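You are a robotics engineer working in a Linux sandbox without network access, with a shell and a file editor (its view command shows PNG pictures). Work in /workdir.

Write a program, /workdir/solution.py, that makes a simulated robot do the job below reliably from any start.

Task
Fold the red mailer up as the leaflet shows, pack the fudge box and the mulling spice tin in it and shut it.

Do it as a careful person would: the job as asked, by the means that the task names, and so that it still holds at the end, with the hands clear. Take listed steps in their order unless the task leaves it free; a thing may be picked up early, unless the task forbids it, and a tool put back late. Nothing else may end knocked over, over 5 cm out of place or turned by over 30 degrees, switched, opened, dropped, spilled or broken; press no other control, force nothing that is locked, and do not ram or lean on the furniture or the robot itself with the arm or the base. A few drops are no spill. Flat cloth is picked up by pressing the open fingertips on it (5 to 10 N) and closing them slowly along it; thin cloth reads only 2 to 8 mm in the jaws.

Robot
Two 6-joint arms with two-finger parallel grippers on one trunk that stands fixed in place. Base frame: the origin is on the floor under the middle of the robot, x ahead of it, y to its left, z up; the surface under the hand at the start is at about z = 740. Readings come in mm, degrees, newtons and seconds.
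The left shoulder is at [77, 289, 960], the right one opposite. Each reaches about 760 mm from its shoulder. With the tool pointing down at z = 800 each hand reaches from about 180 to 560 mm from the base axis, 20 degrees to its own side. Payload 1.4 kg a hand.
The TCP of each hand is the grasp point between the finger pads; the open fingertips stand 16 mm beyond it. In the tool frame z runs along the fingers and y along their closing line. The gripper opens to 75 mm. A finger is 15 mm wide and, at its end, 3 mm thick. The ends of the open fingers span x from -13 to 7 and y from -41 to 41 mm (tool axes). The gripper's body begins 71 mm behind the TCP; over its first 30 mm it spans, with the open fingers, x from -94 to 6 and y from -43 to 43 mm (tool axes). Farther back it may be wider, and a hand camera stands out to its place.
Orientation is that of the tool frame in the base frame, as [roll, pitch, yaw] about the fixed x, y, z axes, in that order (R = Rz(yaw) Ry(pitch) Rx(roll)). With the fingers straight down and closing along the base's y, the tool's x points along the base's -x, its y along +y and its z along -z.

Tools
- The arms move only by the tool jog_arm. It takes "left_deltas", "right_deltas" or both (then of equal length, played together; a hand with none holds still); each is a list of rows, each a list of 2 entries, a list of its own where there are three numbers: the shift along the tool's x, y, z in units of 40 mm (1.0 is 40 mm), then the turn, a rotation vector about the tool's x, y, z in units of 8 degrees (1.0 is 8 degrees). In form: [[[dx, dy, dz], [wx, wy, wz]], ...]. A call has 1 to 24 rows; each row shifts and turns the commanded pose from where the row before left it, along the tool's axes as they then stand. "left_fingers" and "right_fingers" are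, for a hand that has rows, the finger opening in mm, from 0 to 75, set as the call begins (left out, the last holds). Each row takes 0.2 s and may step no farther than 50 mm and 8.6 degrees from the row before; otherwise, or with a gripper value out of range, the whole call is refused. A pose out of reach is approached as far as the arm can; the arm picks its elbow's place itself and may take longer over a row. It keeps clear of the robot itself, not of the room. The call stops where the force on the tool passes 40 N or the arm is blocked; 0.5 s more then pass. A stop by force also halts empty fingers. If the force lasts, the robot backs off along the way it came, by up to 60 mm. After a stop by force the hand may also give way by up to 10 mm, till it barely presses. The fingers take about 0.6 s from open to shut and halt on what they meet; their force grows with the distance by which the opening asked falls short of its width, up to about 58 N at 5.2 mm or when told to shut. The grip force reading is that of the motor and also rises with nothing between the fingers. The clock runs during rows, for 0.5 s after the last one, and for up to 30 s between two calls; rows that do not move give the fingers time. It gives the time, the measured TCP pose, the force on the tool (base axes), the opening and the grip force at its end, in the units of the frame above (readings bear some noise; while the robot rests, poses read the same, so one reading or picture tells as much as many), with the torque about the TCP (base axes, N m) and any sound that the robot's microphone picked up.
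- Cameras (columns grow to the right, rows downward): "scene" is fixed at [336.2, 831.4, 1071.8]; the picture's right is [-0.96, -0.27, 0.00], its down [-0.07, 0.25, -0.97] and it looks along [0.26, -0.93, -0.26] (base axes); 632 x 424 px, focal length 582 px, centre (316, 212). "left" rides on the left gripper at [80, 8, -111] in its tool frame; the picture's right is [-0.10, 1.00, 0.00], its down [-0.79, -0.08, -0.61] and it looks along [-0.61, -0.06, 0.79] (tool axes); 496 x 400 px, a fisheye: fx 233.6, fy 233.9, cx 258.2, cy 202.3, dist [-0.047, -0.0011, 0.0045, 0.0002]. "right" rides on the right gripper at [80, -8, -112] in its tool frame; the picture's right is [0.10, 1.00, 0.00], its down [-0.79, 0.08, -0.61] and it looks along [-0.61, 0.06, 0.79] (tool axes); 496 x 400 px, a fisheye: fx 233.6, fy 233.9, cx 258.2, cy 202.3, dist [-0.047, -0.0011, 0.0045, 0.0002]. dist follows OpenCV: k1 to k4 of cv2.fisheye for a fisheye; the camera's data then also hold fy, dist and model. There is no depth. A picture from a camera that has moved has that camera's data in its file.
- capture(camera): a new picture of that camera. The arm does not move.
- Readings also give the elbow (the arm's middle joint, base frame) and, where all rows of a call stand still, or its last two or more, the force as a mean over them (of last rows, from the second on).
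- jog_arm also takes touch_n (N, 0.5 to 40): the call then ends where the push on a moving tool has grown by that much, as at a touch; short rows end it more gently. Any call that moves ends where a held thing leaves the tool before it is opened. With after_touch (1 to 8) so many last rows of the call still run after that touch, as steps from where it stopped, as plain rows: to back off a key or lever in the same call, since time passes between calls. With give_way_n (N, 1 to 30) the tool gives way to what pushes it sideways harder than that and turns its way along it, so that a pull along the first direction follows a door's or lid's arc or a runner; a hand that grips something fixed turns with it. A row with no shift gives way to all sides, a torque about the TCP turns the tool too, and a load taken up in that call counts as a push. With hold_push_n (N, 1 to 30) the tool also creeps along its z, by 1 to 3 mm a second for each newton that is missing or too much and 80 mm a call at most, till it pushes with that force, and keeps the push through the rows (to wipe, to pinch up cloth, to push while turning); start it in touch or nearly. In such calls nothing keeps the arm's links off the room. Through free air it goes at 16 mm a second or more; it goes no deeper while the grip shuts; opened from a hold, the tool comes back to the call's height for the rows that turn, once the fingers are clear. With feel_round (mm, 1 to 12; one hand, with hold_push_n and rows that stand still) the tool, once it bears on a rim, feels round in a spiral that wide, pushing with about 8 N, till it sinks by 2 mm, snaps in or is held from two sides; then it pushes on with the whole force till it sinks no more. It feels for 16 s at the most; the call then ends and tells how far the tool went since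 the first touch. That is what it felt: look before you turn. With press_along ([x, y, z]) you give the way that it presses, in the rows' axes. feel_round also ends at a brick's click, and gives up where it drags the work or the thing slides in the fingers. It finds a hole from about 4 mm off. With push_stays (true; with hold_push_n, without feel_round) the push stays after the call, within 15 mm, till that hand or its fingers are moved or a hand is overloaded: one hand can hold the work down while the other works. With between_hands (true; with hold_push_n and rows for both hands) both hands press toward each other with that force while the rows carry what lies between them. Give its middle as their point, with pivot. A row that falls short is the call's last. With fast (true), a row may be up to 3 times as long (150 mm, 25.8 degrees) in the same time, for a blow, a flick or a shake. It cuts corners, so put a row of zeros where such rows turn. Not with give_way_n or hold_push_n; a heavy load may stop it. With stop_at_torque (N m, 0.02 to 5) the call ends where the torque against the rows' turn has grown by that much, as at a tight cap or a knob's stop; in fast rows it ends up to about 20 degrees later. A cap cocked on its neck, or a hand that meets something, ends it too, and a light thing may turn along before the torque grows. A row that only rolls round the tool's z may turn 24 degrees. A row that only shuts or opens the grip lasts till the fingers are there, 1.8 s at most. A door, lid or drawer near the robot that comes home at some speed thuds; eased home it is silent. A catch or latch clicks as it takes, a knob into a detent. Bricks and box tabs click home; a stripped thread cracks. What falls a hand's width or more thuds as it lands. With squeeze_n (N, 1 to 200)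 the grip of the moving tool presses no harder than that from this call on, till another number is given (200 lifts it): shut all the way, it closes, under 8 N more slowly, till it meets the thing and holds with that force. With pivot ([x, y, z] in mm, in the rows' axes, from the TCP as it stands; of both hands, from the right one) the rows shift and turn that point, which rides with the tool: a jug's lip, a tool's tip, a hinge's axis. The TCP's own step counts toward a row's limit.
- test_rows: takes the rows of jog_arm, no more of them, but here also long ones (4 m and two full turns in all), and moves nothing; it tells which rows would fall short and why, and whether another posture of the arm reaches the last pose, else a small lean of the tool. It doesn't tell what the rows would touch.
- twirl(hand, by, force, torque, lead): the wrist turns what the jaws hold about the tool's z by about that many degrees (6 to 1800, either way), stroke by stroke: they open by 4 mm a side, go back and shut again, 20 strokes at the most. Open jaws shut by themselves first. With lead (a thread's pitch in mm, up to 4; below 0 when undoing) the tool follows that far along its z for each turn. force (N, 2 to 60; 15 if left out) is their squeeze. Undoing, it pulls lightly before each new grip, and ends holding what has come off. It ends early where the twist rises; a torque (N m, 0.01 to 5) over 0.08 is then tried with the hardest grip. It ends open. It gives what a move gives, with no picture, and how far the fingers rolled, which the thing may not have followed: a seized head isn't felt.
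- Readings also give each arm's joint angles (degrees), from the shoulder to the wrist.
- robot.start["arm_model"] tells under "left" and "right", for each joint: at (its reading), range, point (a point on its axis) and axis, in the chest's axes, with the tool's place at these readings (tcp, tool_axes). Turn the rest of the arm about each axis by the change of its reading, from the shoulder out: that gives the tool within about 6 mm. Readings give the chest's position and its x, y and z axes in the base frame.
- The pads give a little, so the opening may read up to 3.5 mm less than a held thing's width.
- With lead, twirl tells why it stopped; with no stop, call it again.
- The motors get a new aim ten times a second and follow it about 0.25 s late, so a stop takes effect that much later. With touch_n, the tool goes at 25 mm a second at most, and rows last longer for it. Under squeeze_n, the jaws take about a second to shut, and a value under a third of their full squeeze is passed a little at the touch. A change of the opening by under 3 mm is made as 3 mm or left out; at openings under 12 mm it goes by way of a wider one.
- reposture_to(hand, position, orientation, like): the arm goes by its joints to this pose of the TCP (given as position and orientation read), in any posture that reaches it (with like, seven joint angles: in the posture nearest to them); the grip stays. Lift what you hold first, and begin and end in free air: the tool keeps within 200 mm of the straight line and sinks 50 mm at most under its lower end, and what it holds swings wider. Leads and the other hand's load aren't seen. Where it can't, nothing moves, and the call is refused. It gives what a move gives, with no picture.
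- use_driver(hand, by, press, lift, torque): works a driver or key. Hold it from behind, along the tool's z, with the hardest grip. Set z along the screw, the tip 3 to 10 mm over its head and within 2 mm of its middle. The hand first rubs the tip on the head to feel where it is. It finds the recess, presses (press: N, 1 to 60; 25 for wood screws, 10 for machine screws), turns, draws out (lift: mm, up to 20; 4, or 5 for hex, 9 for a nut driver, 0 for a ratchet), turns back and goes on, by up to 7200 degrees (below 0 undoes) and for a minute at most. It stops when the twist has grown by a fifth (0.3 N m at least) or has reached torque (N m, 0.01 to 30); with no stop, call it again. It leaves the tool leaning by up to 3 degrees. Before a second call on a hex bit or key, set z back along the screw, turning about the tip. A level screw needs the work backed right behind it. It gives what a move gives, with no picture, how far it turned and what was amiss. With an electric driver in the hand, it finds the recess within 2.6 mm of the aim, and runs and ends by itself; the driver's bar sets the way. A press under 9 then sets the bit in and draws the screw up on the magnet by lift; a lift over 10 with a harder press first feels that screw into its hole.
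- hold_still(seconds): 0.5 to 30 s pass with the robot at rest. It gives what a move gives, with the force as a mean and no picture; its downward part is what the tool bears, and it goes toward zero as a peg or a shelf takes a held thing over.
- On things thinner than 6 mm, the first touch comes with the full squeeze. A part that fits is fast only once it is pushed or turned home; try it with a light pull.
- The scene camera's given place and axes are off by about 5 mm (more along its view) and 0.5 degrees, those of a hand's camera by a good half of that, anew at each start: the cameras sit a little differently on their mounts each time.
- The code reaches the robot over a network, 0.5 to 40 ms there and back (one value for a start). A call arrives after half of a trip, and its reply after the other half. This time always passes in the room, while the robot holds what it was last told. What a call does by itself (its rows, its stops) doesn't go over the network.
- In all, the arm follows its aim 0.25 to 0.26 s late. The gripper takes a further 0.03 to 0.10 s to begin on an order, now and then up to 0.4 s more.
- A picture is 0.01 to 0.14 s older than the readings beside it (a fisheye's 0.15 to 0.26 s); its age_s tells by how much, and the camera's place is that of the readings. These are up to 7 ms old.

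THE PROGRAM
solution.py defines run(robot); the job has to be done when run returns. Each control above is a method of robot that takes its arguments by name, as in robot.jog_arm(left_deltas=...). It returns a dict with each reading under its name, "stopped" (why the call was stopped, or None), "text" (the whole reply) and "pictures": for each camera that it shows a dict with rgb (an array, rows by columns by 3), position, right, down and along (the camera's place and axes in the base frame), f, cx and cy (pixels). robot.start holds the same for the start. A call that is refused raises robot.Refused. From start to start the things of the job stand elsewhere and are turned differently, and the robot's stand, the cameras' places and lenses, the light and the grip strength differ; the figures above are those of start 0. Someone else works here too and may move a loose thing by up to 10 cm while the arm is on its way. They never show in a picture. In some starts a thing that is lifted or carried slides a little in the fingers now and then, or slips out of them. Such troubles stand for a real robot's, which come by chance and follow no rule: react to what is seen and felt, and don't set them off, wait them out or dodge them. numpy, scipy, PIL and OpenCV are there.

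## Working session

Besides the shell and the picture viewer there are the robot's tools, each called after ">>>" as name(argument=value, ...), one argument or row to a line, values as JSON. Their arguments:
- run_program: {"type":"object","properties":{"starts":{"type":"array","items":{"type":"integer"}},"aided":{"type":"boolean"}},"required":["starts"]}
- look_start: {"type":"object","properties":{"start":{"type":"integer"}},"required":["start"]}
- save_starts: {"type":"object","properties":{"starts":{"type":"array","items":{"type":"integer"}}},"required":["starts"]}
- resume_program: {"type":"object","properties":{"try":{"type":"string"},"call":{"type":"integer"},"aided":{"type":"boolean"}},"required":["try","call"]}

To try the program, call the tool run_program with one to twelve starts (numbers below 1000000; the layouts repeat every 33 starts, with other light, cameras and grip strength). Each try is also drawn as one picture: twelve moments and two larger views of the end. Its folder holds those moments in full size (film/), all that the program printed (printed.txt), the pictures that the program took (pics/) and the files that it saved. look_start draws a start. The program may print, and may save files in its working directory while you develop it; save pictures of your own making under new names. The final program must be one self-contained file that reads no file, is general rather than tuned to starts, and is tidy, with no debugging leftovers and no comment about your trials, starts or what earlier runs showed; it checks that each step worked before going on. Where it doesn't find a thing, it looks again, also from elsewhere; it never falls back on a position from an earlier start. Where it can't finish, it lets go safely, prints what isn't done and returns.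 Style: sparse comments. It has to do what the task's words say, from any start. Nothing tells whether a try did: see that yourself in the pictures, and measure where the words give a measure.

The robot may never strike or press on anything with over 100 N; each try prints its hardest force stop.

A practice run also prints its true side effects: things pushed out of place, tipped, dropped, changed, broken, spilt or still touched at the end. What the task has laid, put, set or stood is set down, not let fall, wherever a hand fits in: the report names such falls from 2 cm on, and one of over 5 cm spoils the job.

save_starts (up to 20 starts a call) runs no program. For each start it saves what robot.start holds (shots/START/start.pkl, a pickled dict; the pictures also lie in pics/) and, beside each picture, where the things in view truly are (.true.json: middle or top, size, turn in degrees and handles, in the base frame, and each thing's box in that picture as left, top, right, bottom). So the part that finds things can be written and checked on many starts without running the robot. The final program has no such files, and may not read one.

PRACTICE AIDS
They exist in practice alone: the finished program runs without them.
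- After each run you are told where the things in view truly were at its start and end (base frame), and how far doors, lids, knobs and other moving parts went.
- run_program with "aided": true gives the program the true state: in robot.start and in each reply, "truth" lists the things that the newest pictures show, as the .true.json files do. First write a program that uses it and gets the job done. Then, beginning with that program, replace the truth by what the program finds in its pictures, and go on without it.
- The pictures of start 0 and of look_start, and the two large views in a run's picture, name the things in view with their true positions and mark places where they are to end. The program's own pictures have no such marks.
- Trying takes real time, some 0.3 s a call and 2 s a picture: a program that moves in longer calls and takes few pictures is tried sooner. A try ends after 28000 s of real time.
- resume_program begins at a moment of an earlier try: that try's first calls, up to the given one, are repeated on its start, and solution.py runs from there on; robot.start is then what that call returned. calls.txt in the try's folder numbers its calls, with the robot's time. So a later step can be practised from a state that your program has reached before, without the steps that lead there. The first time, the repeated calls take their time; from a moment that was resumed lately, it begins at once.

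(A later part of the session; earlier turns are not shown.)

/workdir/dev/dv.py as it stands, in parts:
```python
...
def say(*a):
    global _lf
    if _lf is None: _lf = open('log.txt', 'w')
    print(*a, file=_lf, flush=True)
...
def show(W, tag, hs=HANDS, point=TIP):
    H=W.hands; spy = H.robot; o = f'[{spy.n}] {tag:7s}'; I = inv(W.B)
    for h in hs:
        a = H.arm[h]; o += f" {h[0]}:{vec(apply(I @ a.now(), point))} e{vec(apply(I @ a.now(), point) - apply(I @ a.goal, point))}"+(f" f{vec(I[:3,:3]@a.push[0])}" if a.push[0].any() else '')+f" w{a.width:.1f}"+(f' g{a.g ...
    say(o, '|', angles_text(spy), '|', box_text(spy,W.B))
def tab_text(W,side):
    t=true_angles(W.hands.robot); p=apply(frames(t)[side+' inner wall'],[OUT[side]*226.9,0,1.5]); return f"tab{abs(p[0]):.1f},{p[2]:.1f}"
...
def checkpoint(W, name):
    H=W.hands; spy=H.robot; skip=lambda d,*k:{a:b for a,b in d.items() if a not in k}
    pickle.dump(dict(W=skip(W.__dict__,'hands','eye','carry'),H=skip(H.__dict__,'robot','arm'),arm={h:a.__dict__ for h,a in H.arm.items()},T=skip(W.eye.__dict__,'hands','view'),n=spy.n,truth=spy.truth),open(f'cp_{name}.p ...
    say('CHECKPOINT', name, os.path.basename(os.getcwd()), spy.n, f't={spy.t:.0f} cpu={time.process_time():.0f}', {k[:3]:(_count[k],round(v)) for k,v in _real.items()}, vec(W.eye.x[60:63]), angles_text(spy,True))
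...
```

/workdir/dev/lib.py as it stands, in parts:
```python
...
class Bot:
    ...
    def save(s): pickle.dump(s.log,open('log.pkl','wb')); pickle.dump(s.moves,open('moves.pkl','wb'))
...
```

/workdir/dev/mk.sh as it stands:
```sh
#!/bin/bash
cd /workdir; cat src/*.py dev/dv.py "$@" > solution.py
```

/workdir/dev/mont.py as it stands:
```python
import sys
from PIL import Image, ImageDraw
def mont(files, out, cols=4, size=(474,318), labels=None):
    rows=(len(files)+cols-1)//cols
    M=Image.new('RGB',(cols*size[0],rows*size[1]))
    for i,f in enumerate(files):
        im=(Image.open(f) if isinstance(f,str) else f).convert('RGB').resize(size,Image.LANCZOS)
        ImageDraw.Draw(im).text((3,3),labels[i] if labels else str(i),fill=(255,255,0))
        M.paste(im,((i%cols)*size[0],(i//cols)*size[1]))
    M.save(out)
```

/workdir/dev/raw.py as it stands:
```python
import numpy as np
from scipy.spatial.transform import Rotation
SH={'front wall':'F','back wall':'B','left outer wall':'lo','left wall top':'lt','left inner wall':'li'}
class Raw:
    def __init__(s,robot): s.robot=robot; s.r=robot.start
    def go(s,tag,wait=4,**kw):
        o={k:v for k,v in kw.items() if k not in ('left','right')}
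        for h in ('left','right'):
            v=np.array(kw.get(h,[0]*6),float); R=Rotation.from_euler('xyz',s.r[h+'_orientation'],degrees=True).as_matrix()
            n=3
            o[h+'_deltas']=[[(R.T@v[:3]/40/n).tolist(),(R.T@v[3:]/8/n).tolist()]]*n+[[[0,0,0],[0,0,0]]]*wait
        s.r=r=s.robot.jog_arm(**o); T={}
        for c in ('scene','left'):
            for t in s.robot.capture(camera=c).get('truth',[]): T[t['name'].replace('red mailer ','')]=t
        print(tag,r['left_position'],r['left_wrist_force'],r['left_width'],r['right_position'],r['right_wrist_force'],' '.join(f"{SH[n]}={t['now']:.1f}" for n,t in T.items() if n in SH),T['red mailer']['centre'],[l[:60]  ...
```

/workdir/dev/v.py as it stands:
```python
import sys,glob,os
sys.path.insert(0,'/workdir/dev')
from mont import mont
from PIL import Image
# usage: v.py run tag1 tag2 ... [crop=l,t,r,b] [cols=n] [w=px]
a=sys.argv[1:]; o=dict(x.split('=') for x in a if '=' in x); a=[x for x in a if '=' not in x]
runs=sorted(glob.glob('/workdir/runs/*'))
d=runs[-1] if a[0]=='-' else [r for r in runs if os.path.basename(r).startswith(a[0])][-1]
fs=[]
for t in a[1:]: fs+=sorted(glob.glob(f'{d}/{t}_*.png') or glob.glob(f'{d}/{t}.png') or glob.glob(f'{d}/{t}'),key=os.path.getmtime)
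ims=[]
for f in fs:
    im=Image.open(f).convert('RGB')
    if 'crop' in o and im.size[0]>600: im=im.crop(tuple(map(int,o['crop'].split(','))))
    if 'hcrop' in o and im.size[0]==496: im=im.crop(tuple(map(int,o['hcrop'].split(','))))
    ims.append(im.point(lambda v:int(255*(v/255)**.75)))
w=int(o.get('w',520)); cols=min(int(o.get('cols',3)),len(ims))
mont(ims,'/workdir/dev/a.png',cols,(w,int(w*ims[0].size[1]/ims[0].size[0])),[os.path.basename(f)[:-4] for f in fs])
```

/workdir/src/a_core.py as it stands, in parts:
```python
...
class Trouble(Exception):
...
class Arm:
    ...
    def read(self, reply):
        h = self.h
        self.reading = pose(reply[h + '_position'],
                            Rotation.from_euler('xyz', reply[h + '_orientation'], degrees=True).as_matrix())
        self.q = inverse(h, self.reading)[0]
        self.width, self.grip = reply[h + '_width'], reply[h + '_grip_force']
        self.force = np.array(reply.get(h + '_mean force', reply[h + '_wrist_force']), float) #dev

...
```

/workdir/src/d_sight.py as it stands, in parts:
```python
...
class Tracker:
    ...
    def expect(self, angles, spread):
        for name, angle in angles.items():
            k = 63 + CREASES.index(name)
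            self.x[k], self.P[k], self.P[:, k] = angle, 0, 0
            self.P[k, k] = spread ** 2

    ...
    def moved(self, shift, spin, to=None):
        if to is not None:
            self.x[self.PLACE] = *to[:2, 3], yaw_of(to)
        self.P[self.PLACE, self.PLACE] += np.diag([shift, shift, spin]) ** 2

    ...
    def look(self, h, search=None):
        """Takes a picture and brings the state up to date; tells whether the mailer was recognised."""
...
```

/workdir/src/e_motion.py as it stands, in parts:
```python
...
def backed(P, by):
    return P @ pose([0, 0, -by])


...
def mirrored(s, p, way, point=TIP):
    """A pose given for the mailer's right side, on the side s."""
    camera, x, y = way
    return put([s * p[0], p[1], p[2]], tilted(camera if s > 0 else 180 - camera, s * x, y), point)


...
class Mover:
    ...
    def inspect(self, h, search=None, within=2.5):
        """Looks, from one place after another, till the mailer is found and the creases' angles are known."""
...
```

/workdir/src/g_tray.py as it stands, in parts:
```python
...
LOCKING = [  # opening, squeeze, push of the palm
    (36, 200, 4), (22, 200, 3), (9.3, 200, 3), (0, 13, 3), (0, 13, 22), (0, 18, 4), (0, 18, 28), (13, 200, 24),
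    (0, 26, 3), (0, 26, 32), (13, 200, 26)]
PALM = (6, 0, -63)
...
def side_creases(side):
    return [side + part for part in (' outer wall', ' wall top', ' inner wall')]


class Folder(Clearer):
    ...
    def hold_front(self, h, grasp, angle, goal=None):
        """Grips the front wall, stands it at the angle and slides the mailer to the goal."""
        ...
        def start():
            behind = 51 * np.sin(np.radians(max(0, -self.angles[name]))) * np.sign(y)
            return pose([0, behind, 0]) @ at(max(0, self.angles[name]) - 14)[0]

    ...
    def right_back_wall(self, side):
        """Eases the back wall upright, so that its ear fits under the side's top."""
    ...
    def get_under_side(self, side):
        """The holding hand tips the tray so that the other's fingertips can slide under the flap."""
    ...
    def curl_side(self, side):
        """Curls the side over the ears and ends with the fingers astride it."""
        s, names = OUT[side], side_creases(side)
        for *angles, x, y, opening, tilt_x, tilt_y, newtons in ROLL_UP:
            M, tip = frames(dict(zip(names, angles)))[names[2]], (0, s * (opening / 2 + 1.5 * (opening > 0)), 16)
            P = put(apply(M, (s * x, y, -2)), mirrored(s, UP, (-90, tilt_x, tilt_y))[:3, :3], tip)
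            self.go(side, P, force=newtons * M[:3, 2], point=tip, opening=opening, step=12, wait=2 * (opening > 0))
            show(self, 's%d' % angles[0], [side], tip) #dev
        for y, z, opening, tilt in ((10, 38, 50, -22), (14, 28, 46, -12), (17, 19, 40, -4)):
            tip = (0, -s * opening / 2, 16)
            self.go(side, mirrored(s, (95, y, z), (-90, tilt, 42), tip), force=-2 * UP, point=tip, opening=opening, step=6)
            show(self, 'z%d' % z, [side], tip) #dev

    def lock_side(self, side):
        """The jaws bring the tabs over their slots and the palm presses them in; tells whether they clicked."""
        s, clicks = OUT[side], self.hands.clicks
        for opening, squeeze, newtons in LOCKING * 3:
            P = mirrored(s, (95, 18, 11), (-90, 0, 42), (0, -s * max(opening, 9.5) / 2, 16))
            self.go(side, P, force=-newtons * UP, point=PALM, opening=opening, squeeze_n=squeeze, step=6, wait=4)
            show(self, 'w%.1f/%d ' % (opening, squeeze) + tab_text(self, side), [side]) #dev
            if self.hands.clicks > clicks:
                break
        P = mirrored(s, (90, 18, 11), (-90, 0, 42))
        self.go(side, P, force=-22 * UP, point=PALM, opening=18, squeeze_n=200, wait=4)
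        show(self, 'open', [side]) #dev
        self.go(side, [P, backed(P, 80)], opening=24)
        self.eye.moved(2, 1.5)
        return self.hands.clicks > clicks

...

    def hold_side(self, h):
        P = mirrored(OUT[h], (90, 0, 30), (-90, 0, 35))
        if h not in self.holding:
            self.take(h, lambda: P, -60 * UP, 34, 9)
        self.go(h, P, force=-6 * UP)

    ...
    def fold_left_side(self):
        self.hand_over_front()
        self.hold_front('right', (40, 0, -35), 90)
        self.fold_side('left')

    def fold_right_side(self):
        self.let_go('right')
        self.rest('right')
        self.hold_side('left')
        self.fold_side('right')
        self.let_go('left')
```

```bash
cd /workdir && sed -n 1,260p src/d_sight.py
```

```text
# ---------------------------------------------------------------- sight

class View:
    """A hand's picture with the light's colour cast taken out and the robot's own parts masked."""

    def __init__(self, hands, h):
        self.arm = arm = hands.arm[h]
        self.pic = pic = hands.picture(h)
        self.q, self.load = arm.q.copy(), arm.load.copy()
        rgb = pic['rgb'].astype(np.float32)
        if arm.white is None:
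            low = rgb.min(2)
            white = np.median(rgb[low > np.percentile(low, 70)], 0)
            arm.white = white / white.mean()
        r, g, b = cv2.split(cv2.GaussianBlur(rgb / arm.white, (0, 0), .6))
        self.blue, self.warm, self.tan = b, (r - b) / (r + b + 15), (g - b) / (r + 25)
        self.green = (g - r) / (g + r + 15)
        self.free = clear_of_robot(self.camera(), arm, hands.arm[OTHER[h]])
        self.card = (self.warm > .33) & (r > 1.15 * g)
        self.light = (self.warm < .15) & (b > .45 * np.percentile(b, 95))

    def camera(self, cal=None):
        return self.arm.camera(self.q, cal, self.load)


def clear_of_robot(C, arm, mate):
    """The pixels that show neither the camera's own hand nor the other arm."""
    rows, columns = arm.lens['rgb'].shape[:2]
    v = rays(arm.lens, C, np.stack(np.meshgrid(np.arange(3.5, columns, 8), np.arange(3.5, rows, 8)), -1))
    balls = arm_balls(mate.h, mate.q, mate.width)
    way = apply(mate.now() @ inv(mate.reading), balls[:, :3]) - C[:3, 3]
    hidden = (v @ way.T > np.sqrt(np.maximum((way ** 2).sum(1) - (balls[:, 3] + 4) ** 2, 0))).any(2) | (v @ C[:3, 2] < .52)
    hidden = cv2.resize(hidden.astype(np.uint8), (columns, rows), interpolation=cv2.INTER_NEAREST)
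    for corners, _ in hand_hulls(arm.width)[:5]:
        a, b = np.triu_indices(len(corners))
        pixels = project(arm.lens, arm.mount, (corners[a] + corners[b]) / 2)
        cv2.fillConvexPoly(hidden, cv2.convexHull(np.round(pixels).astype(np.int32)), 1)
    return 1 - cv2.dilate(hidden, np.ones((7, 7), np.uint8))


def card_edges(F, eye, use):
    """Points of the outline against the background and of cut edges that face the eye."""
    rows = np.nonzero(use[RIM[:, 5].astype(int)])[0]
    M = F[RIM[rows, 5].astype(int)]
    mid = M[:, :3, 3] + M[:, :3, 0] * RIM[rows, :1] + M[:, :3, 1] * RIM[rows, 1:2] + 1.5 * M[:, :3, 2]
    out, face = M[:, :3, 0] * RIM[rows, 2:3] + M[:, :3, 1] * RIM[rows, 3:4], M[:, :3, 2]
    along, ray = np.cross(face, out), mid - eye
    across = np.cross(along, ray)
    across *= np.sign((across * out).sum(1, keepdims=True) + 1e-9) / (norm(across, axis=1, keepdims=True) + 1e-9)
    X = mid + 1.5 * face * np.sign((across * face).sum(1, keepdims=True))
    broad = norm(np.cross(along, ray), axis=1) > .3 * norm(ray, axis=1)
    outline = broad & np.isinf(first_hit(F, eye, np.r_[X + .9 * across, X + 4 * across])).reshape(2, -1).all(0)
    cut = broad & CUT[rows] & ((out * ray).sum(1) < -.4 * norm(ray, axis=1))
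    cut[cut] = ((first_hit(F, eye, mid[cut] + 1.5 * out[cut]) > .99)
                & (np.abs(first_hit(F, eye, mid[cut] + 5 * out[cut]) - 1) > .02))
    both = lambda a, b: np.r_[a[outline], b[cut]]
    return both(X, mid), both(along, along), both(across, across), both(rows, rows), both(~outline, cut)


def edges_in_view(lens, free, C, F, use):
    """The edge points that a camera has in view, with their pixels, ways along and across, and pixels per mm."""
    X, along, across, rows, cut = card_edges(F, C[:3, 3], use)
    u = project(lens, C, X)
    keep = sample(free, u) > .5
    X, along, across, rows, cut, u = (a[keep] for a in (X, along, across, rows, cut, u))
    t = project(lens, C, X + along) - u
    n = np.c_[t[:, 1], -t[:, 0]] / (norm(t, axis=1, keepdims=True) + 1e-9)
    n *= np.sign(((project(lens, C, X + across) - u) * n).sum(1, keepdims=True))
    slope = np.column_stack([((project(lens, C, X + .1 * e) - u) * n).sum(1) * 10 for e in np.eye(3)])
    return dict(X=X, rows=rows, cut=cut, u=u, t=t, n=n, slope=slope)


def edge_jacobian(e, chosen, C, F):
    """How the chosen points move across their edges with the camera and the creases, and their variance."""
    X, g, rows, cut = (e[k][chosen] for k in ('X', 'slope', 'rows', 'cut'))
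    pivots = np.einsum('kij,kj->ki', F[1:, :3, :3], PIVOTS[1:]) + F[1:, :3, 3]
    axes = np.einsum('kij,kj->ki', F[1:, :3, :3], AXES[1:])
    swing = np.einsum('nkj,nj->nk', np.cross(axes, X[:, None] - pivots), g) * HANGS[RIM[rows, 5].astype(int)]
    _, side, count = np.unique(RIM[rows, 4] + 20 * RIM[rows, 5], return_inverse=True, return_counts=True)
    return (np.c_[-g @ C[:3, :3], np.radians(np.c_[np.cross(g, X - C[:3, 3]) @ C[:3, :3], swing])],
            (.3 + .3 * cut + .2 * (g * g).sum(1)) * (1 + count[side] / 3))


def find_edges(view, C, F, use, reach):
    """Adds to each edge point its pixel offset, whether it was found, and whether the picture denies it."""
    e = edges_in_view(view.pic, view.free, C, F, use)
    u, t, n, cut = e['u'], e['t'], e['n'], e['cut']
    s = np.arange(-reach - 3.5, reach + 3.6, .5)
    line = u[:, None] + n[:, None] * s[:, None]
    blue, warm, tan = (np.mean([sample(image, line + k * t[:, None]) for k in ks], 0) for image, ks in (
        (view.blue, (-1.5, 0, 1.5)), (view.warm, (-1.5, 0, 1.5)), (view.tan, (-3, -1.5, 0, 1.5, 3))))
    inner, before, at, after, outer = slice(0, -14), slice(6, -8), slice(7, -7), slice(8, -6), slice(14, None)
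    level = (blue[:, inner] + blue[:, outer]) / 2
    step = ((warm[:, inner] > .25) & (warm[:, outer] < .16) & (blue[:, outer] > 1.6 * blue[:, inner] + 12)
            & (blue[:, at] <= level) & (blue[:, after] > level))
    step_at = .5 * (level - blue[:, at]) / np.maximum(blue[:, after] - blue[:, at], 1e-3)
    ridge = ((tan[:, at] - np.maximum(tan[:, inner], tan[:, outer]) > .035) & (warm[:, at] > .15)
             & (tan[:, at] >= tan[:, before]) & (tan[:, at] > tan[:, after]))
    ridge_at = .25 * (tan[:, after] - tan[:, before]) / np.maximum(2 * tan[:, at] - tan[:, after] - tan[:, before], 1e-6)
    seen = np.where(cut[:, None], ridge, step) & (sample(view.free, line[:, at]) > .5)
    offsets = s[at] + np.where(cut[:, None], ridge_at, step_at)
    i, j = np.arange(len(u)), np.where(seen, np.abs(offsets), 1e9).argmin(1)
    found, middle = seen[i, j], len(s) // 2
    on = lambda mask, k: sample(mask, line[:, middle + k]) > .5
    denied = ~found & np.where(cut, on(view.card, 0) | on(view.light, 0), on(view.card, 6) | on(view.light, -6))
    return dict(e, offset=offsets[i, j], found=found, denied=denied)


def edge_score(e):
    weight = np.where(e['cut'], .7, 1)
    return (weight * (e['found'] / (1 + (e['offset'] / 3) ** 2) - .7 * e['denied'])).sum()


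def panel_frames(angles):
    return np.array(list(frames(dict(zip(CREASES, angles))).values()))


def fit_edges(view, guess, start, spread, use, reaches):
    """Fits the camera's pose in the mailer's frame and the creases' angles; gives them with their information."""
    (C0, angles0), (C, angles) = guess, start
    prior = inv(spread)
    for reach in reaches:
        F = panel_frames(angles)
        e = find_edges(view, C, F, use, reach)
        (J, variance), offset = edge_jacobian(e, e['found'], C, F), e['offset'][e['found']]
        off, d = np.r_[gap(C0, C), angles - angles0], np.zeros(len(prior))
        for scale in (.6, .4, .3, .3):
            w = 1 / variance / (1 + ((offset - J @ d) / max(1, scale * reach)) ** 2) ** 2
            information = (J.T * w) @ J
            d = np.linalg.solve(prior + information, (J.T * w) @ offset - prior @ off)
        pull = (J.T * w) @ (offset - J @ d)
        C, angles = C @ nudge(d[:6]), angles + d[6:]
    return C, angles, information, pull


def sweep(view, C, F, use, shift, spin):
    """Searches for the slide and turn on the table that lays the model over the red in the picture."""
    X, _, across, _, cut = card_edges(F, C[:3, 3], use)
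    X, across = X[~cut][::2], across[~cut][::2]
    body = np.vstack([apply(M, DOTS[name][::40]) for M, name, wanted in zip(F, NAMES, use) if wanted])
    points = np.r_[X + 6 * across, X - 6 * across, body]
    signs = np.r_[-np.ones(len(X)), np.ones(len(X) + len(body))]
    image = np.pad((view.card.astype(np.float32) - view.light) * view.free, 1)
    random = np.random.default_rng(0)
    size = np.array([shift, shift, spin])
    trials = np.r_[np.zeros((1, 3)), random.uniform(-1, 1, (int(np.clip(shift ** 2 * spin / 300, 300, 9000)), 3)) * size]
    for jitter in (.12, .06, .03, .015, 0):
        c, s = np.cos(np.radians(trials[:, 2:])), np.sin(np.radians(trials[:, 2:]))
        moved = np.stack([c * points[:, 0] - s * points[:, 1] + trials[:, :1], s * points[:, 0] + c * points[:, 1]
                          + trials[:, 1:2], 0 * c + points[:, 2]], -1)
        u = np.clip(np.round(project(view.pic, C, moved)) + 1, 0, np.array(image.shape[::-1]) - 1).astype(int)
        scores = image[u[..., 1], u[..., 0]] @ signs / len(signs) - .01 * ((trials / size) ** 2).sum(1)
        best = trials[np.argsort(-scores)[:25]]
        scatter = random.normal(size=(300, 3)) * jitter * np.clip(size, 15, [130, 130, 70])
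        trials = np.r_[best, np.repeat(best, 12, 0) + scatter]
    return pose([*best[0, :2], 0], rot('z', best[0, 2]))


class Tracker:
    """Kalman filter over both arms' calibration, the mailer's place and its creases' angles."""
    CAL = {'left': slice(0, 30), 'right': slice(30, 60)}
    PLACE, ANGLES = slice(60, 63), slice(63, None)

    def __init__(self, hands):
        self.hands = hands
        self.x = np.r_[CAL_MEAN, CAL_MEAN, 400, 0, 0, np.zeros(len(CREASES))]
        self.P = np.diag(np.r_[CAL_SPREAD, CAL_SPREAD, 200, 200, 180, np.full(len(CREASES), .2)] ** 2)
        self.rocking, self.table_edge = .1, 290

    @property
    def B(self):
        return planar(*self.x[self.PLACE])

    @property
    def angles(self):
        return dict(zip(CREASES, self.x[self.ANGLES]))

    def doubt(self, name):
        k = 63 + CREASES.index(name)
        return np.sqrt(self.P[k, k])

    def expect(self, angles, spread):
        for name, angle in angles.items():
            k = 63 + CREASES.index(name)
            self.x[k], self.P[k], self.P[:, k] = angle, 0, 0
            self.P[k, k] = spread ** 2

    def loosen(self, spread, *names):
        for name in names:
            k = 63 + CREASES.index(name)
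            self.P[k, k] += spread ** 2

    def moved(self, shift, spin, to=None):
        if to is not None:
            self.x[self.PLACE] = *to[:2, 3], yaw_of(to)
        self.P[self.PLACE, self.PLACE] += np.diag([shift, shift, spin]) ** 2

    def predict(self, view, x):
        """The camera in the mailer's frame, and how it and the angles change with the state."""
        seen_from = lambda x: inv(planar(*x[self.PLACE])) @ view.camera(x[self.CAL[view.arm.h]])
        C, J = seen_from(x), np.zeros((6 + len(CREASES), len(x)))
        for k in np.r_[self.CAL[view.arm.h], self.PLACE]:
            J[:6, k] = gap(C, seen_from(x + .01 * (np.arange(len(x)) == k))) / .01
        J[6:, self.ANGLES] = np.eye(len(CREASES))
        return C, J

    def noise(self, C):
        rock = np.column_stack([gap(C, nudge(v) @ C) for v in np.diag([0, 0, 1.5, 1, 1, 0]) * self.rocking])
        N = np.diag(np.r_[[.4] * 3, [.1] * 3, [.3] * len(CREASES)] ** 2)
        N[:6, :6] += rock @ rock.T
        return N

    def match(self, view, search, spin=0):
        """Fits the model to the picture; search gives ranges for the creases that may stand anywhere."""
        C0, J = self.predict(view, self.x)
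        spread = J @ self.P @ J.T + self.noise(C0)
        guess = C0, self.x[self.ANGLES]
        C, angles = pose(R=rot('z', -spin)) @ C0, guess[1].copy()
        use = ~HANGS[:, [CREASES.index(name) for name in search]].any(1)
        shift = 3 * np.sqrt(np.trace(spread[:3, :3]) / 2 + np.trace(spread[3:6, 3:6]) * 4)
        if shift > 14:
            yaw = np.sqrt(self.P[62, 62])
            C = inv(sweep(view, C, panel_frames(angles), use, min(shift, 230), min(3 * yaw + 3, 30))) @ C
        wide = (16, 12) if shift > 30 else ()
        C, angles = fit_edges(view, guess, (C, angles), spread, use, wide + (9, 6, 4))[:2]
        for name, (low, high) in search.items():
            k = CREASES.index(name)
            use = ~HANGS[:, [CREASES.index(n) for n in list(search)[list(search).index(name) + 1:]]].any(1)

            def merit(angle):
                F = panel_frames(np.where(np.arange(len(angles)) == k, angle, angles))
                return edge_score(find_edges(view, C, F, use, 4)) - ((angle - guess[1][k]) / self.doubt(name)) ** 2 / 2

            angles[k] = max(np.arange(low, high + 1, 4), key=merit)
        C, angles, information, pull = fit_edges(view, guess, (C, angles), spread, use, (6, 4, 3, 2.5))
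        e, off = find_edges(view, C, panel_frames(angles), use, 2.5), np.r_[gap(C0, C), angles - guess[1]]
        found, surprise = e['found'].sum(), off @ np.linalg.solve(spread, off)
        good = found > 25 and e['denied'].sum() < .35 * found and surprise < 45
        return dict(C=C, angles=angles, information=information, pull=pull,
                    edges=e, surprise=surprise, #dev
                    good=good, score=edge_score(e) - surprise / 2)

    def promise(self, h, P, names):
        """The largest doubt about these creases that a look from this hand pose would leave."""
        arm, F = self.hands.arm[h], panel_frames(self.x[self.ANGLES])
        W = P @ arm.mount
        C = inv(self.B) @ W
        e = edges_in_view(arm.lens, clear_of_robot(W, arm, self.hands.arm[OTHER[h]]), C, F, np.ones(len(NAMES), bool))
        ray = rays(arm.lens, W, e['u'])
        on_light = W[0, 3] + ray[:, 0] * (W[2, 3] - TABLE) / np.maximum(-ray[:, 2], 1e-3) > self.table_edge + 15
        J, variance = edge_jacobian(e, on_light | e['cut'], C, F)
        prior = np.diag(np.r_[[4] * 3, [1] * 3, np.sqrt(np.diag(self.P)[self.ANGLES]) + .3] ** -2)
        doubts = np.sqrt(np.diag(inv(prior + (J.T / (variance * (1 + 2 * e['cut'][on_light | e['cut']]))) @ J)))
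        return max([norm(doubts[:3])] + [doubts[6 + CREASES.index(name)] for name in names])

    def absorb(self, view, fit):
        one = np.eye(len(fit['pull']))
        soften = inv(one + fit['information'] @ self.noise(fit['C']))
```

```bash
cd /workdir && sed -n 196,227p runs/090_start33017/calls.txt | tr '\n' ';'; cat dev/raw.py - > solution.py <<'E'
def run(robot):
    print(robot.start['left_position'],robot.start['left_orientation'],robot.start['right_position'])
    X=Raw(robot)
    X.go('still')
E
```

```text
196 348.0 s jog_arm;197 350.6 s jog_arm;198 351.0 s capture;199 352.3 s jog_arm;200 353.2 s jog_arm;201 356.1 s jog_arm;202 356.1 s capture;203 357.6 s jog_arm;204 359.1 s jog_arm;205 360.6 s jog_arm;206 363.3 s jog_arm;207 363.3 s capture;208 364.4 s jog_arm;209 364.4 s capture;210 365.9 s jog_arm;211 367.4 s jog_arm;212 368.6 s jog_arm;213 369.5 s jog_arm;214 369.6 s capture;215 370.6 s jog_arm;216 371.9 s jog_arm;217 373.5 s jog_arm;218 375.1 s jog_arm;219 376.6 s jog_arm;220 378.1 s jog_arm;221 380.0 s jog_arm;222 381.3 s jog_arm;223 382.7 s jog_arm;224 384.4 s jog_arm;225 386.5 s jog_arm;226 387.2 s reposture_to;227 388.0 s reposture_to;
```

>>> resume_program(
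  try="090_start33017",
  call=222,
  aided=true,
)

```text
start 33017: the program ran to its end; ended at 383 s after 3 calls; force stops 0; side effects: gift box front is still touched; gift box left inner is still touched; picture: runs/097_start33017/film.png
truly, at the start (base frame, mm): red mailer middle [406.0, -27.0, 741.0], turned -52.0 degrees; fudge box middle [382.0, 317.0, 749.0], turned 80.0 degrees; red mailer inside top [409.0, -24.0, 743.0], turned -52.0 degrees; mulling spice tin middle [506.0, -385.0, 749.0], turned 130.0 degrees; red mailer left inner wall middle [286.0, 126.0, 741.0], turned to 0.0 degrees (shut 90.0, open 0.0); red mailer left wall top middle [307.0, 99.0, 741.0], turned to 0.0 degrees (shut 90.0, open 0.0); red mailer left outer wall middle [328.0, 72.0, 741.0], turned to -0.0 degrees (shut 90.0, open 0.0); red mailer left back ear middle [403.0, 117.0, 741.0], turned to 0.0 degrees (shut 90.0, open 0.0); red mailer left front ear middle [266.0, 10.0, 741.0], turned to -0.0 degrees (shut 90.0, open 0.0); red mailer left lid wing middle [478.0, 164.0, 741.0], turned to 0.0 degrees (shut 90.0, open 0.0); red mailer back wall middle [475.0, 28.0, 741.0], turned to -0.0 degrees (shut 90.0, open 0.0); red mailer front wall middle [337.0, -81.0, 741.0], turned to 0.0 degrees (shut 90.0, open 0.0); red mailer lid middle [543.0, 81.0, 741.0], turned to -0.0 degrees (shut 90.0, open 0.0); red mailer tuck flap middle [608.0, 132.0, 741.0], turned to -0.0 degrees (shut 90.0, open 0.0); red mailer right back ear middle [545.0, -64.0, 741.0], turned to 0.0 degrees (shut 90.0, open 0.0); red mailer right outer wall middle [483.0, -125.0, 741.0], turned to -0.0 degrees (shut 90.0, open 0.0)
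truly, at the end (base frame, mm): red mailer middle [423.0, -11.0, 741.0], turned -94.0 degrees; fudge box middle [393.0, 483.0, 749.0], turned -180.0 degrees; mulling spice tin middle [402.0, -477.0, 749.0], turned -179.0 degrees; red mailer left inner wall middle [428.0, 53.0, 784.0], turned to 32.1 degrees (shut 90.0, open 0.0); red mailer left outer wall middle [430.0, 83.0, 773.0], turned to 89.1 degrees (shut 90.0, open 0.0); red mailer left wall top middle [430.0, 80.0, 804.0], turned to 98.1 degrees (shut 90.0, open 0.0); red mailer front wall middle [365.0, -6.0, 773.0], turned to 87.8 degrees (shut 90.0, open 0.0); red mailer right front ear middle [383.0, -98.0, 773.0], turned to 89.5 degrees (shut 90.0, open 0.0); red mailer right back ear middle [449.0, -104.0, 773.0], turned to 88.2 degrees (shut 90.0, open 0.0); red mailer right outer wall middle [413.0, -135.0, 742.0], turned to 0.5 degrees (shut 90.0, open 0.0); red mailer back wall middle [481.0, -15.0, 773.0], turned to 86.2 degrees (shut 90.0, open 0.0); red mailer left lid wing middle [507.0, 88.0, 857.0], turned to 0.0 degrees (shut 90.0, open 0.0); red mailer right wall top middle [411.0, -170.0, 742.0], turned to 0.9 degrees (shut 90.0, open 0.0); red mailer lid middle [499.0, -16.0, 857.0], turned to -12.4 degrees (shut 90.0, open 0.0); red mailer right lid wing middle [491.0, -121.0, 857.0], turned to 0.0 degrees (shut 90.0, open 0.0); red mailer right inner wall middle [408.0, -204.0, 743.0], turned to 1.0 degrees (shut 90.0, open 0.0)
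truly, parts that move: red mailer left inner wall turns from 90 (shut) to 0 (open) degrees: 0 at the start, 0 to 32.1 on the way, 32.1 at the end; red mailer left wall top turns from 90 (shut) to 0 (open) degrees: 0 at the start, -0.1 to 98.1 on the way, 98.1 at the end; red mailer left outer wall turns from 90 (shut) to 0 (open) degrees: -0 at the start, -0 to 90.6 on the way, 89.1 at the end; red mailer left back ear turns from 90 (shut) to 0 (open) degrees: 0 at the start, -77.2 to 161.9 on the way, 89.4 at the end; red mailer left front ear turns from 90 (shut) to 0 (open) degrees: -0 at the start, -10.2 to 172 on the way, 89.9 at the end; red mailer left lid wing turns from 90 (shut) to 0 (open) degrees: 0 at the start, 0 to 0 on the way, 0 at the end; red mailer back wall turns from 90 (shut) to 0 (open) degrees: -0 at the start, -0 to 160.9 on the way, 86.2 at the end; red mailer front wall turns from 90 (shut) to 0 (open) degrees: 0 at the start, 0 to 142.4 on the way, 87.8 at the end
[404.1, 68.9, 782.4] [-164.8, 40.8, -172.8] [357.3, -46.6, 793.3]
still [404.1, 68.8, 782.4] [-0.4, -0.2, 2.1] 46.2 [357.3, -46.6, 793.3] [1.0, -1.9, 11.2] li=32.1 lo=89.1 lt=98.1 F=87.8 B=86.2 [423.0, -11.0, 741.0] []
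```

```bash
cd /workdir && python dev/v.py 096 pics/293_scene crop=260,150,420,270 w=800 && cp dev/a.png dev/b.png && python dev/v.py 096 pics/294_left hcrop=150,90,400,290 w=750 && python -c "
from PIL import Image
a=Image.open('/workdir/dev/b.png');b=Image.open('/workdir/dev/a.png');c=Image.new('RGB',(a.width+b.width,max(a.height,b.height)));c.paste(a,(0,0));c.paste(b,(a.width,0));c.save('/workdir/dev/a.png')"; sed -n 1,67p src/b_shapes.py
```

```text
# ---------------------------------------------------------------- the robot's bulk

def hull(points):
    h = ConvexHull(points)
    return np.asarray(points, float)[h.vertices], np.unique(h.equations.round(6), axis=0)


def block(lo, hi):
    return [[x, y, z] for x in (lo[0], hi[0]) for y in (lo[1], hi[1]) for z in (lo[2], hi[2])]


def prism(x, z0, z1, r):
    return [[x + r * np.cos(a), r * np.sin(a), z] for a in np.arange(8) * np.pi / 4 for z in (z0, z1)]


FINGER = np.array([[x, y, z] for x, z, t in ((6, 16, 3), (-6, 16, 3), (-20, 0, 5), (-45, -28, 8), (6, -45, 23), (6, -60, 23),
                                             (-45, -60, 23)) for y in (0, t)], float)
FINGER_HULLS = {s: hull(FINGER * [1, s, 1]) for s in (-1, 1)}
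BODY_HULLS = [hull(p) for p in (
    block((-94, -43, -90), (6, 43, -60)), block((-97, -43, -60), (-45, 43, -48)), prism(-44, -90, -195, 31),
    block((-15, -14, -126), (75, 14, -112)), block((72, -22, -135), (104, 22, -103)))]


def hand_hulls(opening):
    parts = []
    for s, (corners, planes) in FINGER_HULLS.items():
        shift = np.array([0, s * opening / 2, 0])
        parts.append((corners + shift, np.c_[planes[:, :3], planes[:, 3] - planes[:, :3] @ shift]))
    return parts + BODY_HULLS


def arm_balls(h, q, opening):
    """Centres and radii of balls that cover the arm, from the shoulder out."""
    points, axes, P = links(h, q)
    out = SIDE[h] * axes[4]
    along = lambda a, b, n, r: np.c_[np.linspace(a, b, n), np.full(n, r)]
    w = opening / 2
    hand = np.array([[-44, 0, -166, 33], [-44, 0, -135, 31], [-44, 0, -105, 31], [10, 0, -119, 12], [35, 0, -119, 12],
                     [60, 0, -119, 12], [88, 0, -119, 22]]
                    + [[x, y, -75, 30] for x in (-18, -70) for y in (-22, 22)]
                    + [[x, s * (w + y), z, r] for s in (-1, 1)
                       for x, y, z, r in ((-10, 8, -42, 20), (-40, 5, -45, 18), (-8, 3, -14, 15), (0, 2, 8, 8))], float)
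    hand[:, :3] = apply(P, hand[:, :3])
    return np.r_[along(points[1], points[2], 6, 42), along(points[2], points[3], 7, 36),
                 along(points[3] + 45 * out, points[4] + 78 * out, 3, 35), hand]


def ball_gap(a, b):
    return (norm(a[:, None, :3] - b[None, :, :3], axis=2) - a[:, None, 3] - b[None, :, 3]).min()


def stand_gap(h, balls):
    """Room to the robot's platform, its pole and the arm's own upper part."""
    b = balls[9:]
    d = np.maximum(np.abs(b[:, :3] - [30, 0, 812]) - [138, 405, 48], 0)
    own = np.r_[balls[:9], [[60, 300 * SIDE[h], z, 45] for z in (880, 920, 960)]]
    return min((norm(d, axis=1) - b[:, 3]).min(), (np.hypot(b[:, 0] + 32, b[:, 1]) - b[:, 3] - 35).min(),
               ball_gap(own, balls[16:]))


def hull_gaps(P, opening, points):
    """Distance of each point from the fingers and from the hand's body."""
    X = apply(inv(P), points)
    d = np.array([(X @ planes[:, :3].T + planes[:, 3]).max(1) for _, planes in hand_hulls(opening)])
    return d[:2].min(0), d[2:].min(0)
```

View /workdir/dev/a.png

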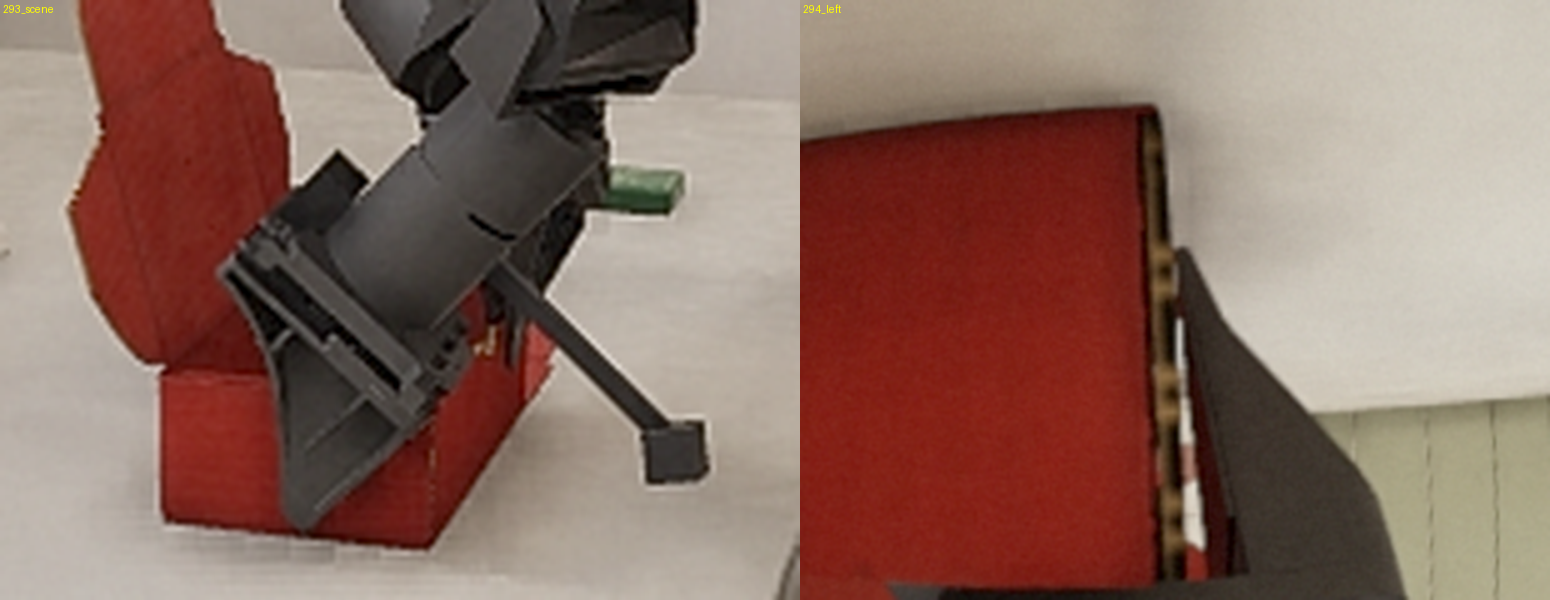

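```bash
cd /workdir && sed -n 260,396p src/d_sight.py
```

```text
        soften = inv(one + fit['information'] @ self.noise(fit['C']))
        information, pull = soften @ fit['information'], soften @ fit['pull']
        x = self.x.copy()
        x[self.PLACE] = *(B := view.camera() @ inv(fit['C']))[:2, 3], x[62] + wrap(yaw_of(B) - x[62])
        for _ in range(3):
            C, J = self.predict(view, x)
            gain = self.P @ J.T @ inv(one + information @ J @ self.P @ J.T)
            off = np.r_[gap(fit['C'], C), x[self.ANGLES] - fit['angles']] + J @ (self.x - x)
            x = self.x + gain @ (pull - information @ off)
        P = self.P - gain @ information @ J @ self.P
        self.x, self.P = x, (P + P.T) / 2
        for h, arm in self.hands.arm.items():
            before = arm.now()
            arm.cal = x[self.CAL[h]].copy()
            arm.goal = arm.now() @ inv(before) @ arm.goal

    def look(self, h, search=None):
        """Takes a picture and brings the state up to date; tells whether the mailer was recognised."""
        self.view = view = View(self.hands, h)
        view.arm.sight_tips(view.pic)
        offsets = np.arange(6) + self.CAL[h].start
        self.P[offsets, offsets] += .06 ** 2
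        search, sure = search or {}, self.P.copy()
        dump_look(self, view, search); self.searched = search #dev
        if self.P[62, 62] > 90 ** 2:
            fit = max((self.match(view, search, spin) for spin in range(0, 360, 45)), key=lambda f: f['score'])
        else:
            fit = self.match(view, search)
        for shift, spin, bend in ((8, 3, 4), (45, 12, 6)):
            if fit['good']:
                break
            report_look(self, view, fit, 'BAD') #dev
            self.moved(shift, spin)
            self.loosen(bend, *[name for name, angle in self.angles.items() if abs(angle) > 3])
            fit = self.match(view, search)
        if fit['good']:
            before = self.B, view.camera() #dev
            self.absorb(view, fit)
            report_look(self, view, fit, 'ok', before) #dev
        else:
            report_look(self, view, fit, 'LOST') #dev
            self.P = sure
        return fit['good']


ITEMS = {'fudge box': dict(size=(125, 42, 18), squeeze=11), 'mulling spice tin': dict(size=(80, 48, 18), squeeze=22)}
BEARINGS = np.array([[np.cos(a), np.sin(a)] for a in np.arange(32) * np.pi / 16])
CELL, CORNER = 1.6, np.array([120, -680])


def from_above(view, height, *images):
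    """The images as they would look on a level plane; columns run along x, rows along y."""
    x, y = np.meshgrid(np.arange(448) * CELL + CORNER[0], np.arange(848) * CELL + CORNER[1])
    u = project(view.pic, view.camera(), np.stack([x, y, np.full(x.shape, height)], -1)).astype(np.float32)
    return [cv2.remap(image.astype(np.float32), u[..., 0], u[..., 1], cv2.INTER_LINEAR) for image in images]


def near_edge(view):
    """The x at which the table begins, or None if the picture does not show it."""
    card, light, free = (image[150:-150] for image in from_above(view, TABLE, view.card, view.light, view.free))
    seen = (free > .99) & (card < .5)
    share = ((light > .5) & seen).sum(0)[:140] / np.maximum(seen.sum(0)[:140], 1)
    known = seen.sum(0)[:140] > 60
    off = np.nonzero(known & (share < .6))[0]
    if known[60:].all():
        return CORNER[0] + CELL * (off.max() + 4 if len(off) else known.argmax())


def item_blobs(view, name, height):
    """Outlines of patches of the item's colour, and which of their points border on what is in view."""
    images = view.tan, view.green, view.blue, view.card, view.light, view.free
    tan, green, blue, card, light, free = from_above(view, height, *images)
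    ground, free = (card + light > .5) & (free > .99), free > .99
    square = lambda n: np.ones((n, n), np.uint8)
    smooth = cv2.GaussianBlur(blue, (0, 0), 4)
    texture = np.abs(cv2.GaussianBlur(blue, (0, 0), .8) - smooth) / (smooth + 10)
    if name == 'fudge box':
        tan = cv2.GaussianBlur(tan - .5 * green * (green > -.12), (0, 0), 1)
        plain = np.where((light > .9) & free, tan, np.median(tan[(light > .9) & free]) if (light[free] > .9).any() else 0)
        plain = cv2.medianBlur(np.clip(plain[::4, ::4] * 1000 + 100, 0, 255).astype(np.uint8), 25)
        tan -= (cv2.resize(plain.astype(np.float32), tan.shape[::-1]) - 100) / 1000
        ink = cv2.morphologyEx(cv2.GaussianBlur(blue, (0, 0), .6), cv2.MORPH_BLACKHAT, square(5)) / (smooth + 10)
        masks = [tan > level for level in (.016, .028, .05, .09)]
        masks += [cv2.morphologyEx((ink > level).astype(np.uint8), cv2.MORPH_CLOSE, square(7)) > 0 for level in (.014, .03)]
        masks = [mask & (green < .02) & (green > -.2) for mask in masks]
    else:
        masks = [(green > level) & (tan > -.02) for level in (.07, .14)]
    a, b, _ = ITEMS[name]['size']
    open_view = cv2.erode(free.astype(np.uint8), square(7))
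    for mask in masks:
        mask = cv2.morphologyEx((mask & free).astype(np.uint8), cv2.MORPH_CLOSE, square(3))
        for contour in cv2.findContours(cv2.morphologyEx(mask, cv2.MORPH_OPEN, square(5)), cv2.RETR_EXTERNAL,
                                        cv2.CHAIN_APPROX_NONE)[0]:
            area, cells = cv2.contourArea(contour), contour[:, 0]
            if not .3 < area * CELL ** 2 / (a * b) < 4 or area < .75 * cv2.contourArea(cv2.convexHull(contour)):
                continue
            filled = cv2.drawContours(np.zeros_like(mask), [contour], 0, 1, -1)
            around = (cv2.dilate(filled, square(21)) > cv2.dilate(filled, square(9))) & free
            inside = filled > 0
            lettered = np.median(texture[inside]) > .009 and np.percentile(tan[inside], 80) > .03
            if around.any() and lettered and (height > TABLE + 10 or ground[around].mean() > .93):
                yield cells * CELL + CORNER, open_view[cells[:, 1], cells[:, 0]] > 0


def item_corners(size):
    return np.array(block((-size[0] / 2, -size[1] / 2, 0), (size[0] / 2, size[1] / 2, size[2])))


def find_item(view, name, plausible, floor=TABLE):
    """The item's underside pose and its size as it lies, or None if it is not seen at a plausible place."""
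    eye, fits = view.camera()[:3, 3], []
    a, b, c = ITEMS[name]['size']
    postures = [((a, b, c), 0, 0), ((a, c, b), 0, 1.2)]
    if floor > TABLE:
        postures += [((a, b, c), pitch, .8) for pitch in (40, -40)]
    for outline, shown in item_blobs(view, name, floor + 9):
        reach, middle = outline @ BEARINGS.T, np.r_[outline.mean(0), floor]
        shown, far = shown[reach.argmax(0)], norm(middle - eye)
        if far > 720 or not plausible(middle):
            continue
        for (size, pitch, handicap), yaw in product(postures, (0, 60, 120)):
            corners = item_corners(size)

            def placed(v):
                R = rot('z', v[2]) @ rot('y', pitch * (1 + np.tanh(v[4] / 40)))
                return pose([v[0], v[1], floor - (corners @ R[2]).min()], R)

            def misfit(v):
                X = apply(placed(v), corners) - eye
                d = ((eye + X * (floor + 9 - eye[2]) / X[:, 2:])[:, :2] @ BEARINGS.T).max(0) - reach.max(0) - v[3]
                return np.r_[np.where(shown | (d < 0), d, .05 * d), 2 * v[3], v[4] / 30]

            fit = least_squares(misfit, [*middle[:2], yaw, 0, 0], loss='soft_l1', f_scale=2, max_nfev=20)
            error = np.sqrt(2 * fit.cost / len(BEARINGS)) * 200 / max(200, far) + handicap + 3 * (1 - shown.mean())
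            if error < 3.4:
                fits.append(dict(pose=placed(fit.x), size=size, floor=floor, doubt=error + far / 250))
    return min(fits, key=lambda fit: fit['doubt'], default=None)
```

```bash
cd /workdir && python - <<'E'
import re
p='src/g_tray.py'; t=open(p).read()
a=t.index("    def lock_side(self, side):"); b=t.index("    def hold_side(self, h):")
t=t[:a]+'''    def hold_for(self, side):
        if side == 'left':
            self.hold_front('right', (40, 0, -35), 90)
        else:
            self.hold_side('left')

    def press_side(self, side, opening, squeeze, newtons, outer=95):
        """The palm bears on the side's top while the outer finger stands at this distance from the middle."""
        s = OUT[side]
        P = mirrored(s, (outer, 26, 11), (-90, 0, 42), (0, -s * max(opening, 9.5) / 2, 16))
        pressed = self.go(side, P, force=-newtons * UP, point=PALM, opening=opening, squeeze_n=squeeze, step=6, wait=4)
        show(self, 'w%.1f/%d ' % (opening, squeeze) + tab_text(self, side), [side]) #dev
        if not pressed:
            self.hold_for(side)
        return pressed

    def lock_side(self, side):
        """The jaws bring the tabs over their slots and the palm presses them in; tells whether they clicked."""
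        clicks = self.hands.clicks
        for _ in range(3):
            self.press_side(side, 36, 200, 4)
            self.eye.moved(4, 2)
            self.eye.expect(dict(zip(side_creases(side), (90, 96, 57))), 3)
            self.eye.look(side)
            if any(self.press_side(side, *step) and self.hands.clicks > clicks for step in LOCKING):
                break
        if not self.press_side(side, 18, 200, 22, 99):
            self.press_side(side, 18, 200, 18, 99)
        say('[0] open') #dev
        self.go(side, [self.aim(side), backed(self.aim(side), 80)], opening=24)
        self.eye.moved(2, 1.5)
        return self.hands.clicks > clicks

    def fold_side(self, side):
        names = side_creases(side)
        if side not in self.locked:
            self.hold_for(side)
            if not self.locked:
                self.right_back_wall(side)
            self.get_under_side(side)
            self.curl_side(side)
            checkpoint(self, side + '_curled') #dev
            if not self.lock_side(side):
                raise Trouble('the %s side does not lock' % side)
            self.eye.expect({**dict.fromkeys(names, 90), side + ' front ear': 90, side + ' back ear': 90}, 1.5)
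            self.eye.expect({'front wall': 90, 'back wall': 90}, 1)
            self.inspect(side)
            self.locked.add(side)

'''+t[b:]
t=t.replace("""        self.hold_front('right', (40, 0, -35), 90)
        self.fold_side('left')""","""        self.fold_side('left')""").replace("""        self.hold_side('left')
        self.fold_side('right')""","""        self.fold_side('right')""")
t=t.replace("((10, 38, 50, -22), (14, 28, 46, -12), (17, 19, 40, -4))","((14, 38, 50, -22), (20, 28, 46, -12), (25, 19, 40, -4))")
t=t.replace("""    (36, 200, 4), (22, 200, 3), (9.3, 200, 3), (0, 13, 3), (0, 13, 22), (0, 18, 4), (0, 18, 28), (13, 200, 24),
    (0, 26, 3), (0, 26, 32), (13, 200, 26)]""","""    (22, 200, 3), (9.3, 200, 3), (0, 13, 3), (0, 13, 22), (0, 18, 4), (0, 18, 28), (13, 200, 24),
    (0, 26, 3), (0, 26, 30), (13, 200, 26)]""")
open(p,'w').write(t)
E
grep -n "def hold_for" -A45 src/g_tray.py | head -5; tail -22 src/g_tray.py; grep -n "hold_side\|lock_side" src/*.py
```

```text
346:    def hold_for(self, side):
347-        if side == 'left':
348-            self.hold_front('right', (40, 0, -35), 90)
349-        else:
350-            self.hold_side('left')
        self.turn_lid_away()
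        self.fold_ears('right')

    def hand_over_front(self):
        if 'right' not in self.holding:
            self.free_front('left')
            self.rest('left')
        self.hold_front('right', (40, 0, -35), 86)

    def fold_left_ears(self):
        self.hand_over_front()
        self.fold_ears('left')

    def fold_left_side(self):
        self.hand_over_front()
        self.fold_side('left')

    def fold_right_side(self):
        self.let_go('right')
        self.rest('right')
        self.fold_side('right')
        self.let_go('left')
src/g_tray.py:350:            self.hold_side('left')
src/g_tray.py:362:    def lock_side(self, side):
src/g_tray.py:388:            if not self.lock_side(side):
src/g_tray.py:395:    def hold_side(self, h):
```

```bash
cd /workdir && python - <<'E'
p='src/g_tray.py'; t=open(p).read()
a=t.index("        for _ in range(3):\n            self.press_side(side, 36"); b=t.index("        if not self.press_side(side, 18, 200, 22")
t=t[:a]+'''        for step in LOCKING * 3:
            self.press_side(side, *step)
            if self.hands.clicks > clicks:
                break
            if step == LOCKING[0]:
                self.eye.moved(4, 2)
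                self.eye.expect(dict(zip(side_creases(side), (90, 96, 57))), 3)
                self.eye.look(side)
'''+t[b:]
t=t.replace("""    (22, 200, 3), (9.3, 200, 3), (0, 13, 3), (0, 13, 22), (0, 18, 4), (0, 18, 28), (13, 200, 24),""","""    (36, 200, 4), (22, 200, 3), (9.3, 200, 3), (0, 13, 3), (0, 13, 22), (0, 18, 4), (0, 18, 28), (13, 200, 24),""")
t=t.replace("        say('[0] open') #dev\n","        show(self, 'open', [side]) #dev\n")
open(p,'w').write(t)
E
dev/mk.sh dev/r.py && python -m py_compile solution.py && cat dev/r.py
```

```text
def run(robot): go_on(robot)
```

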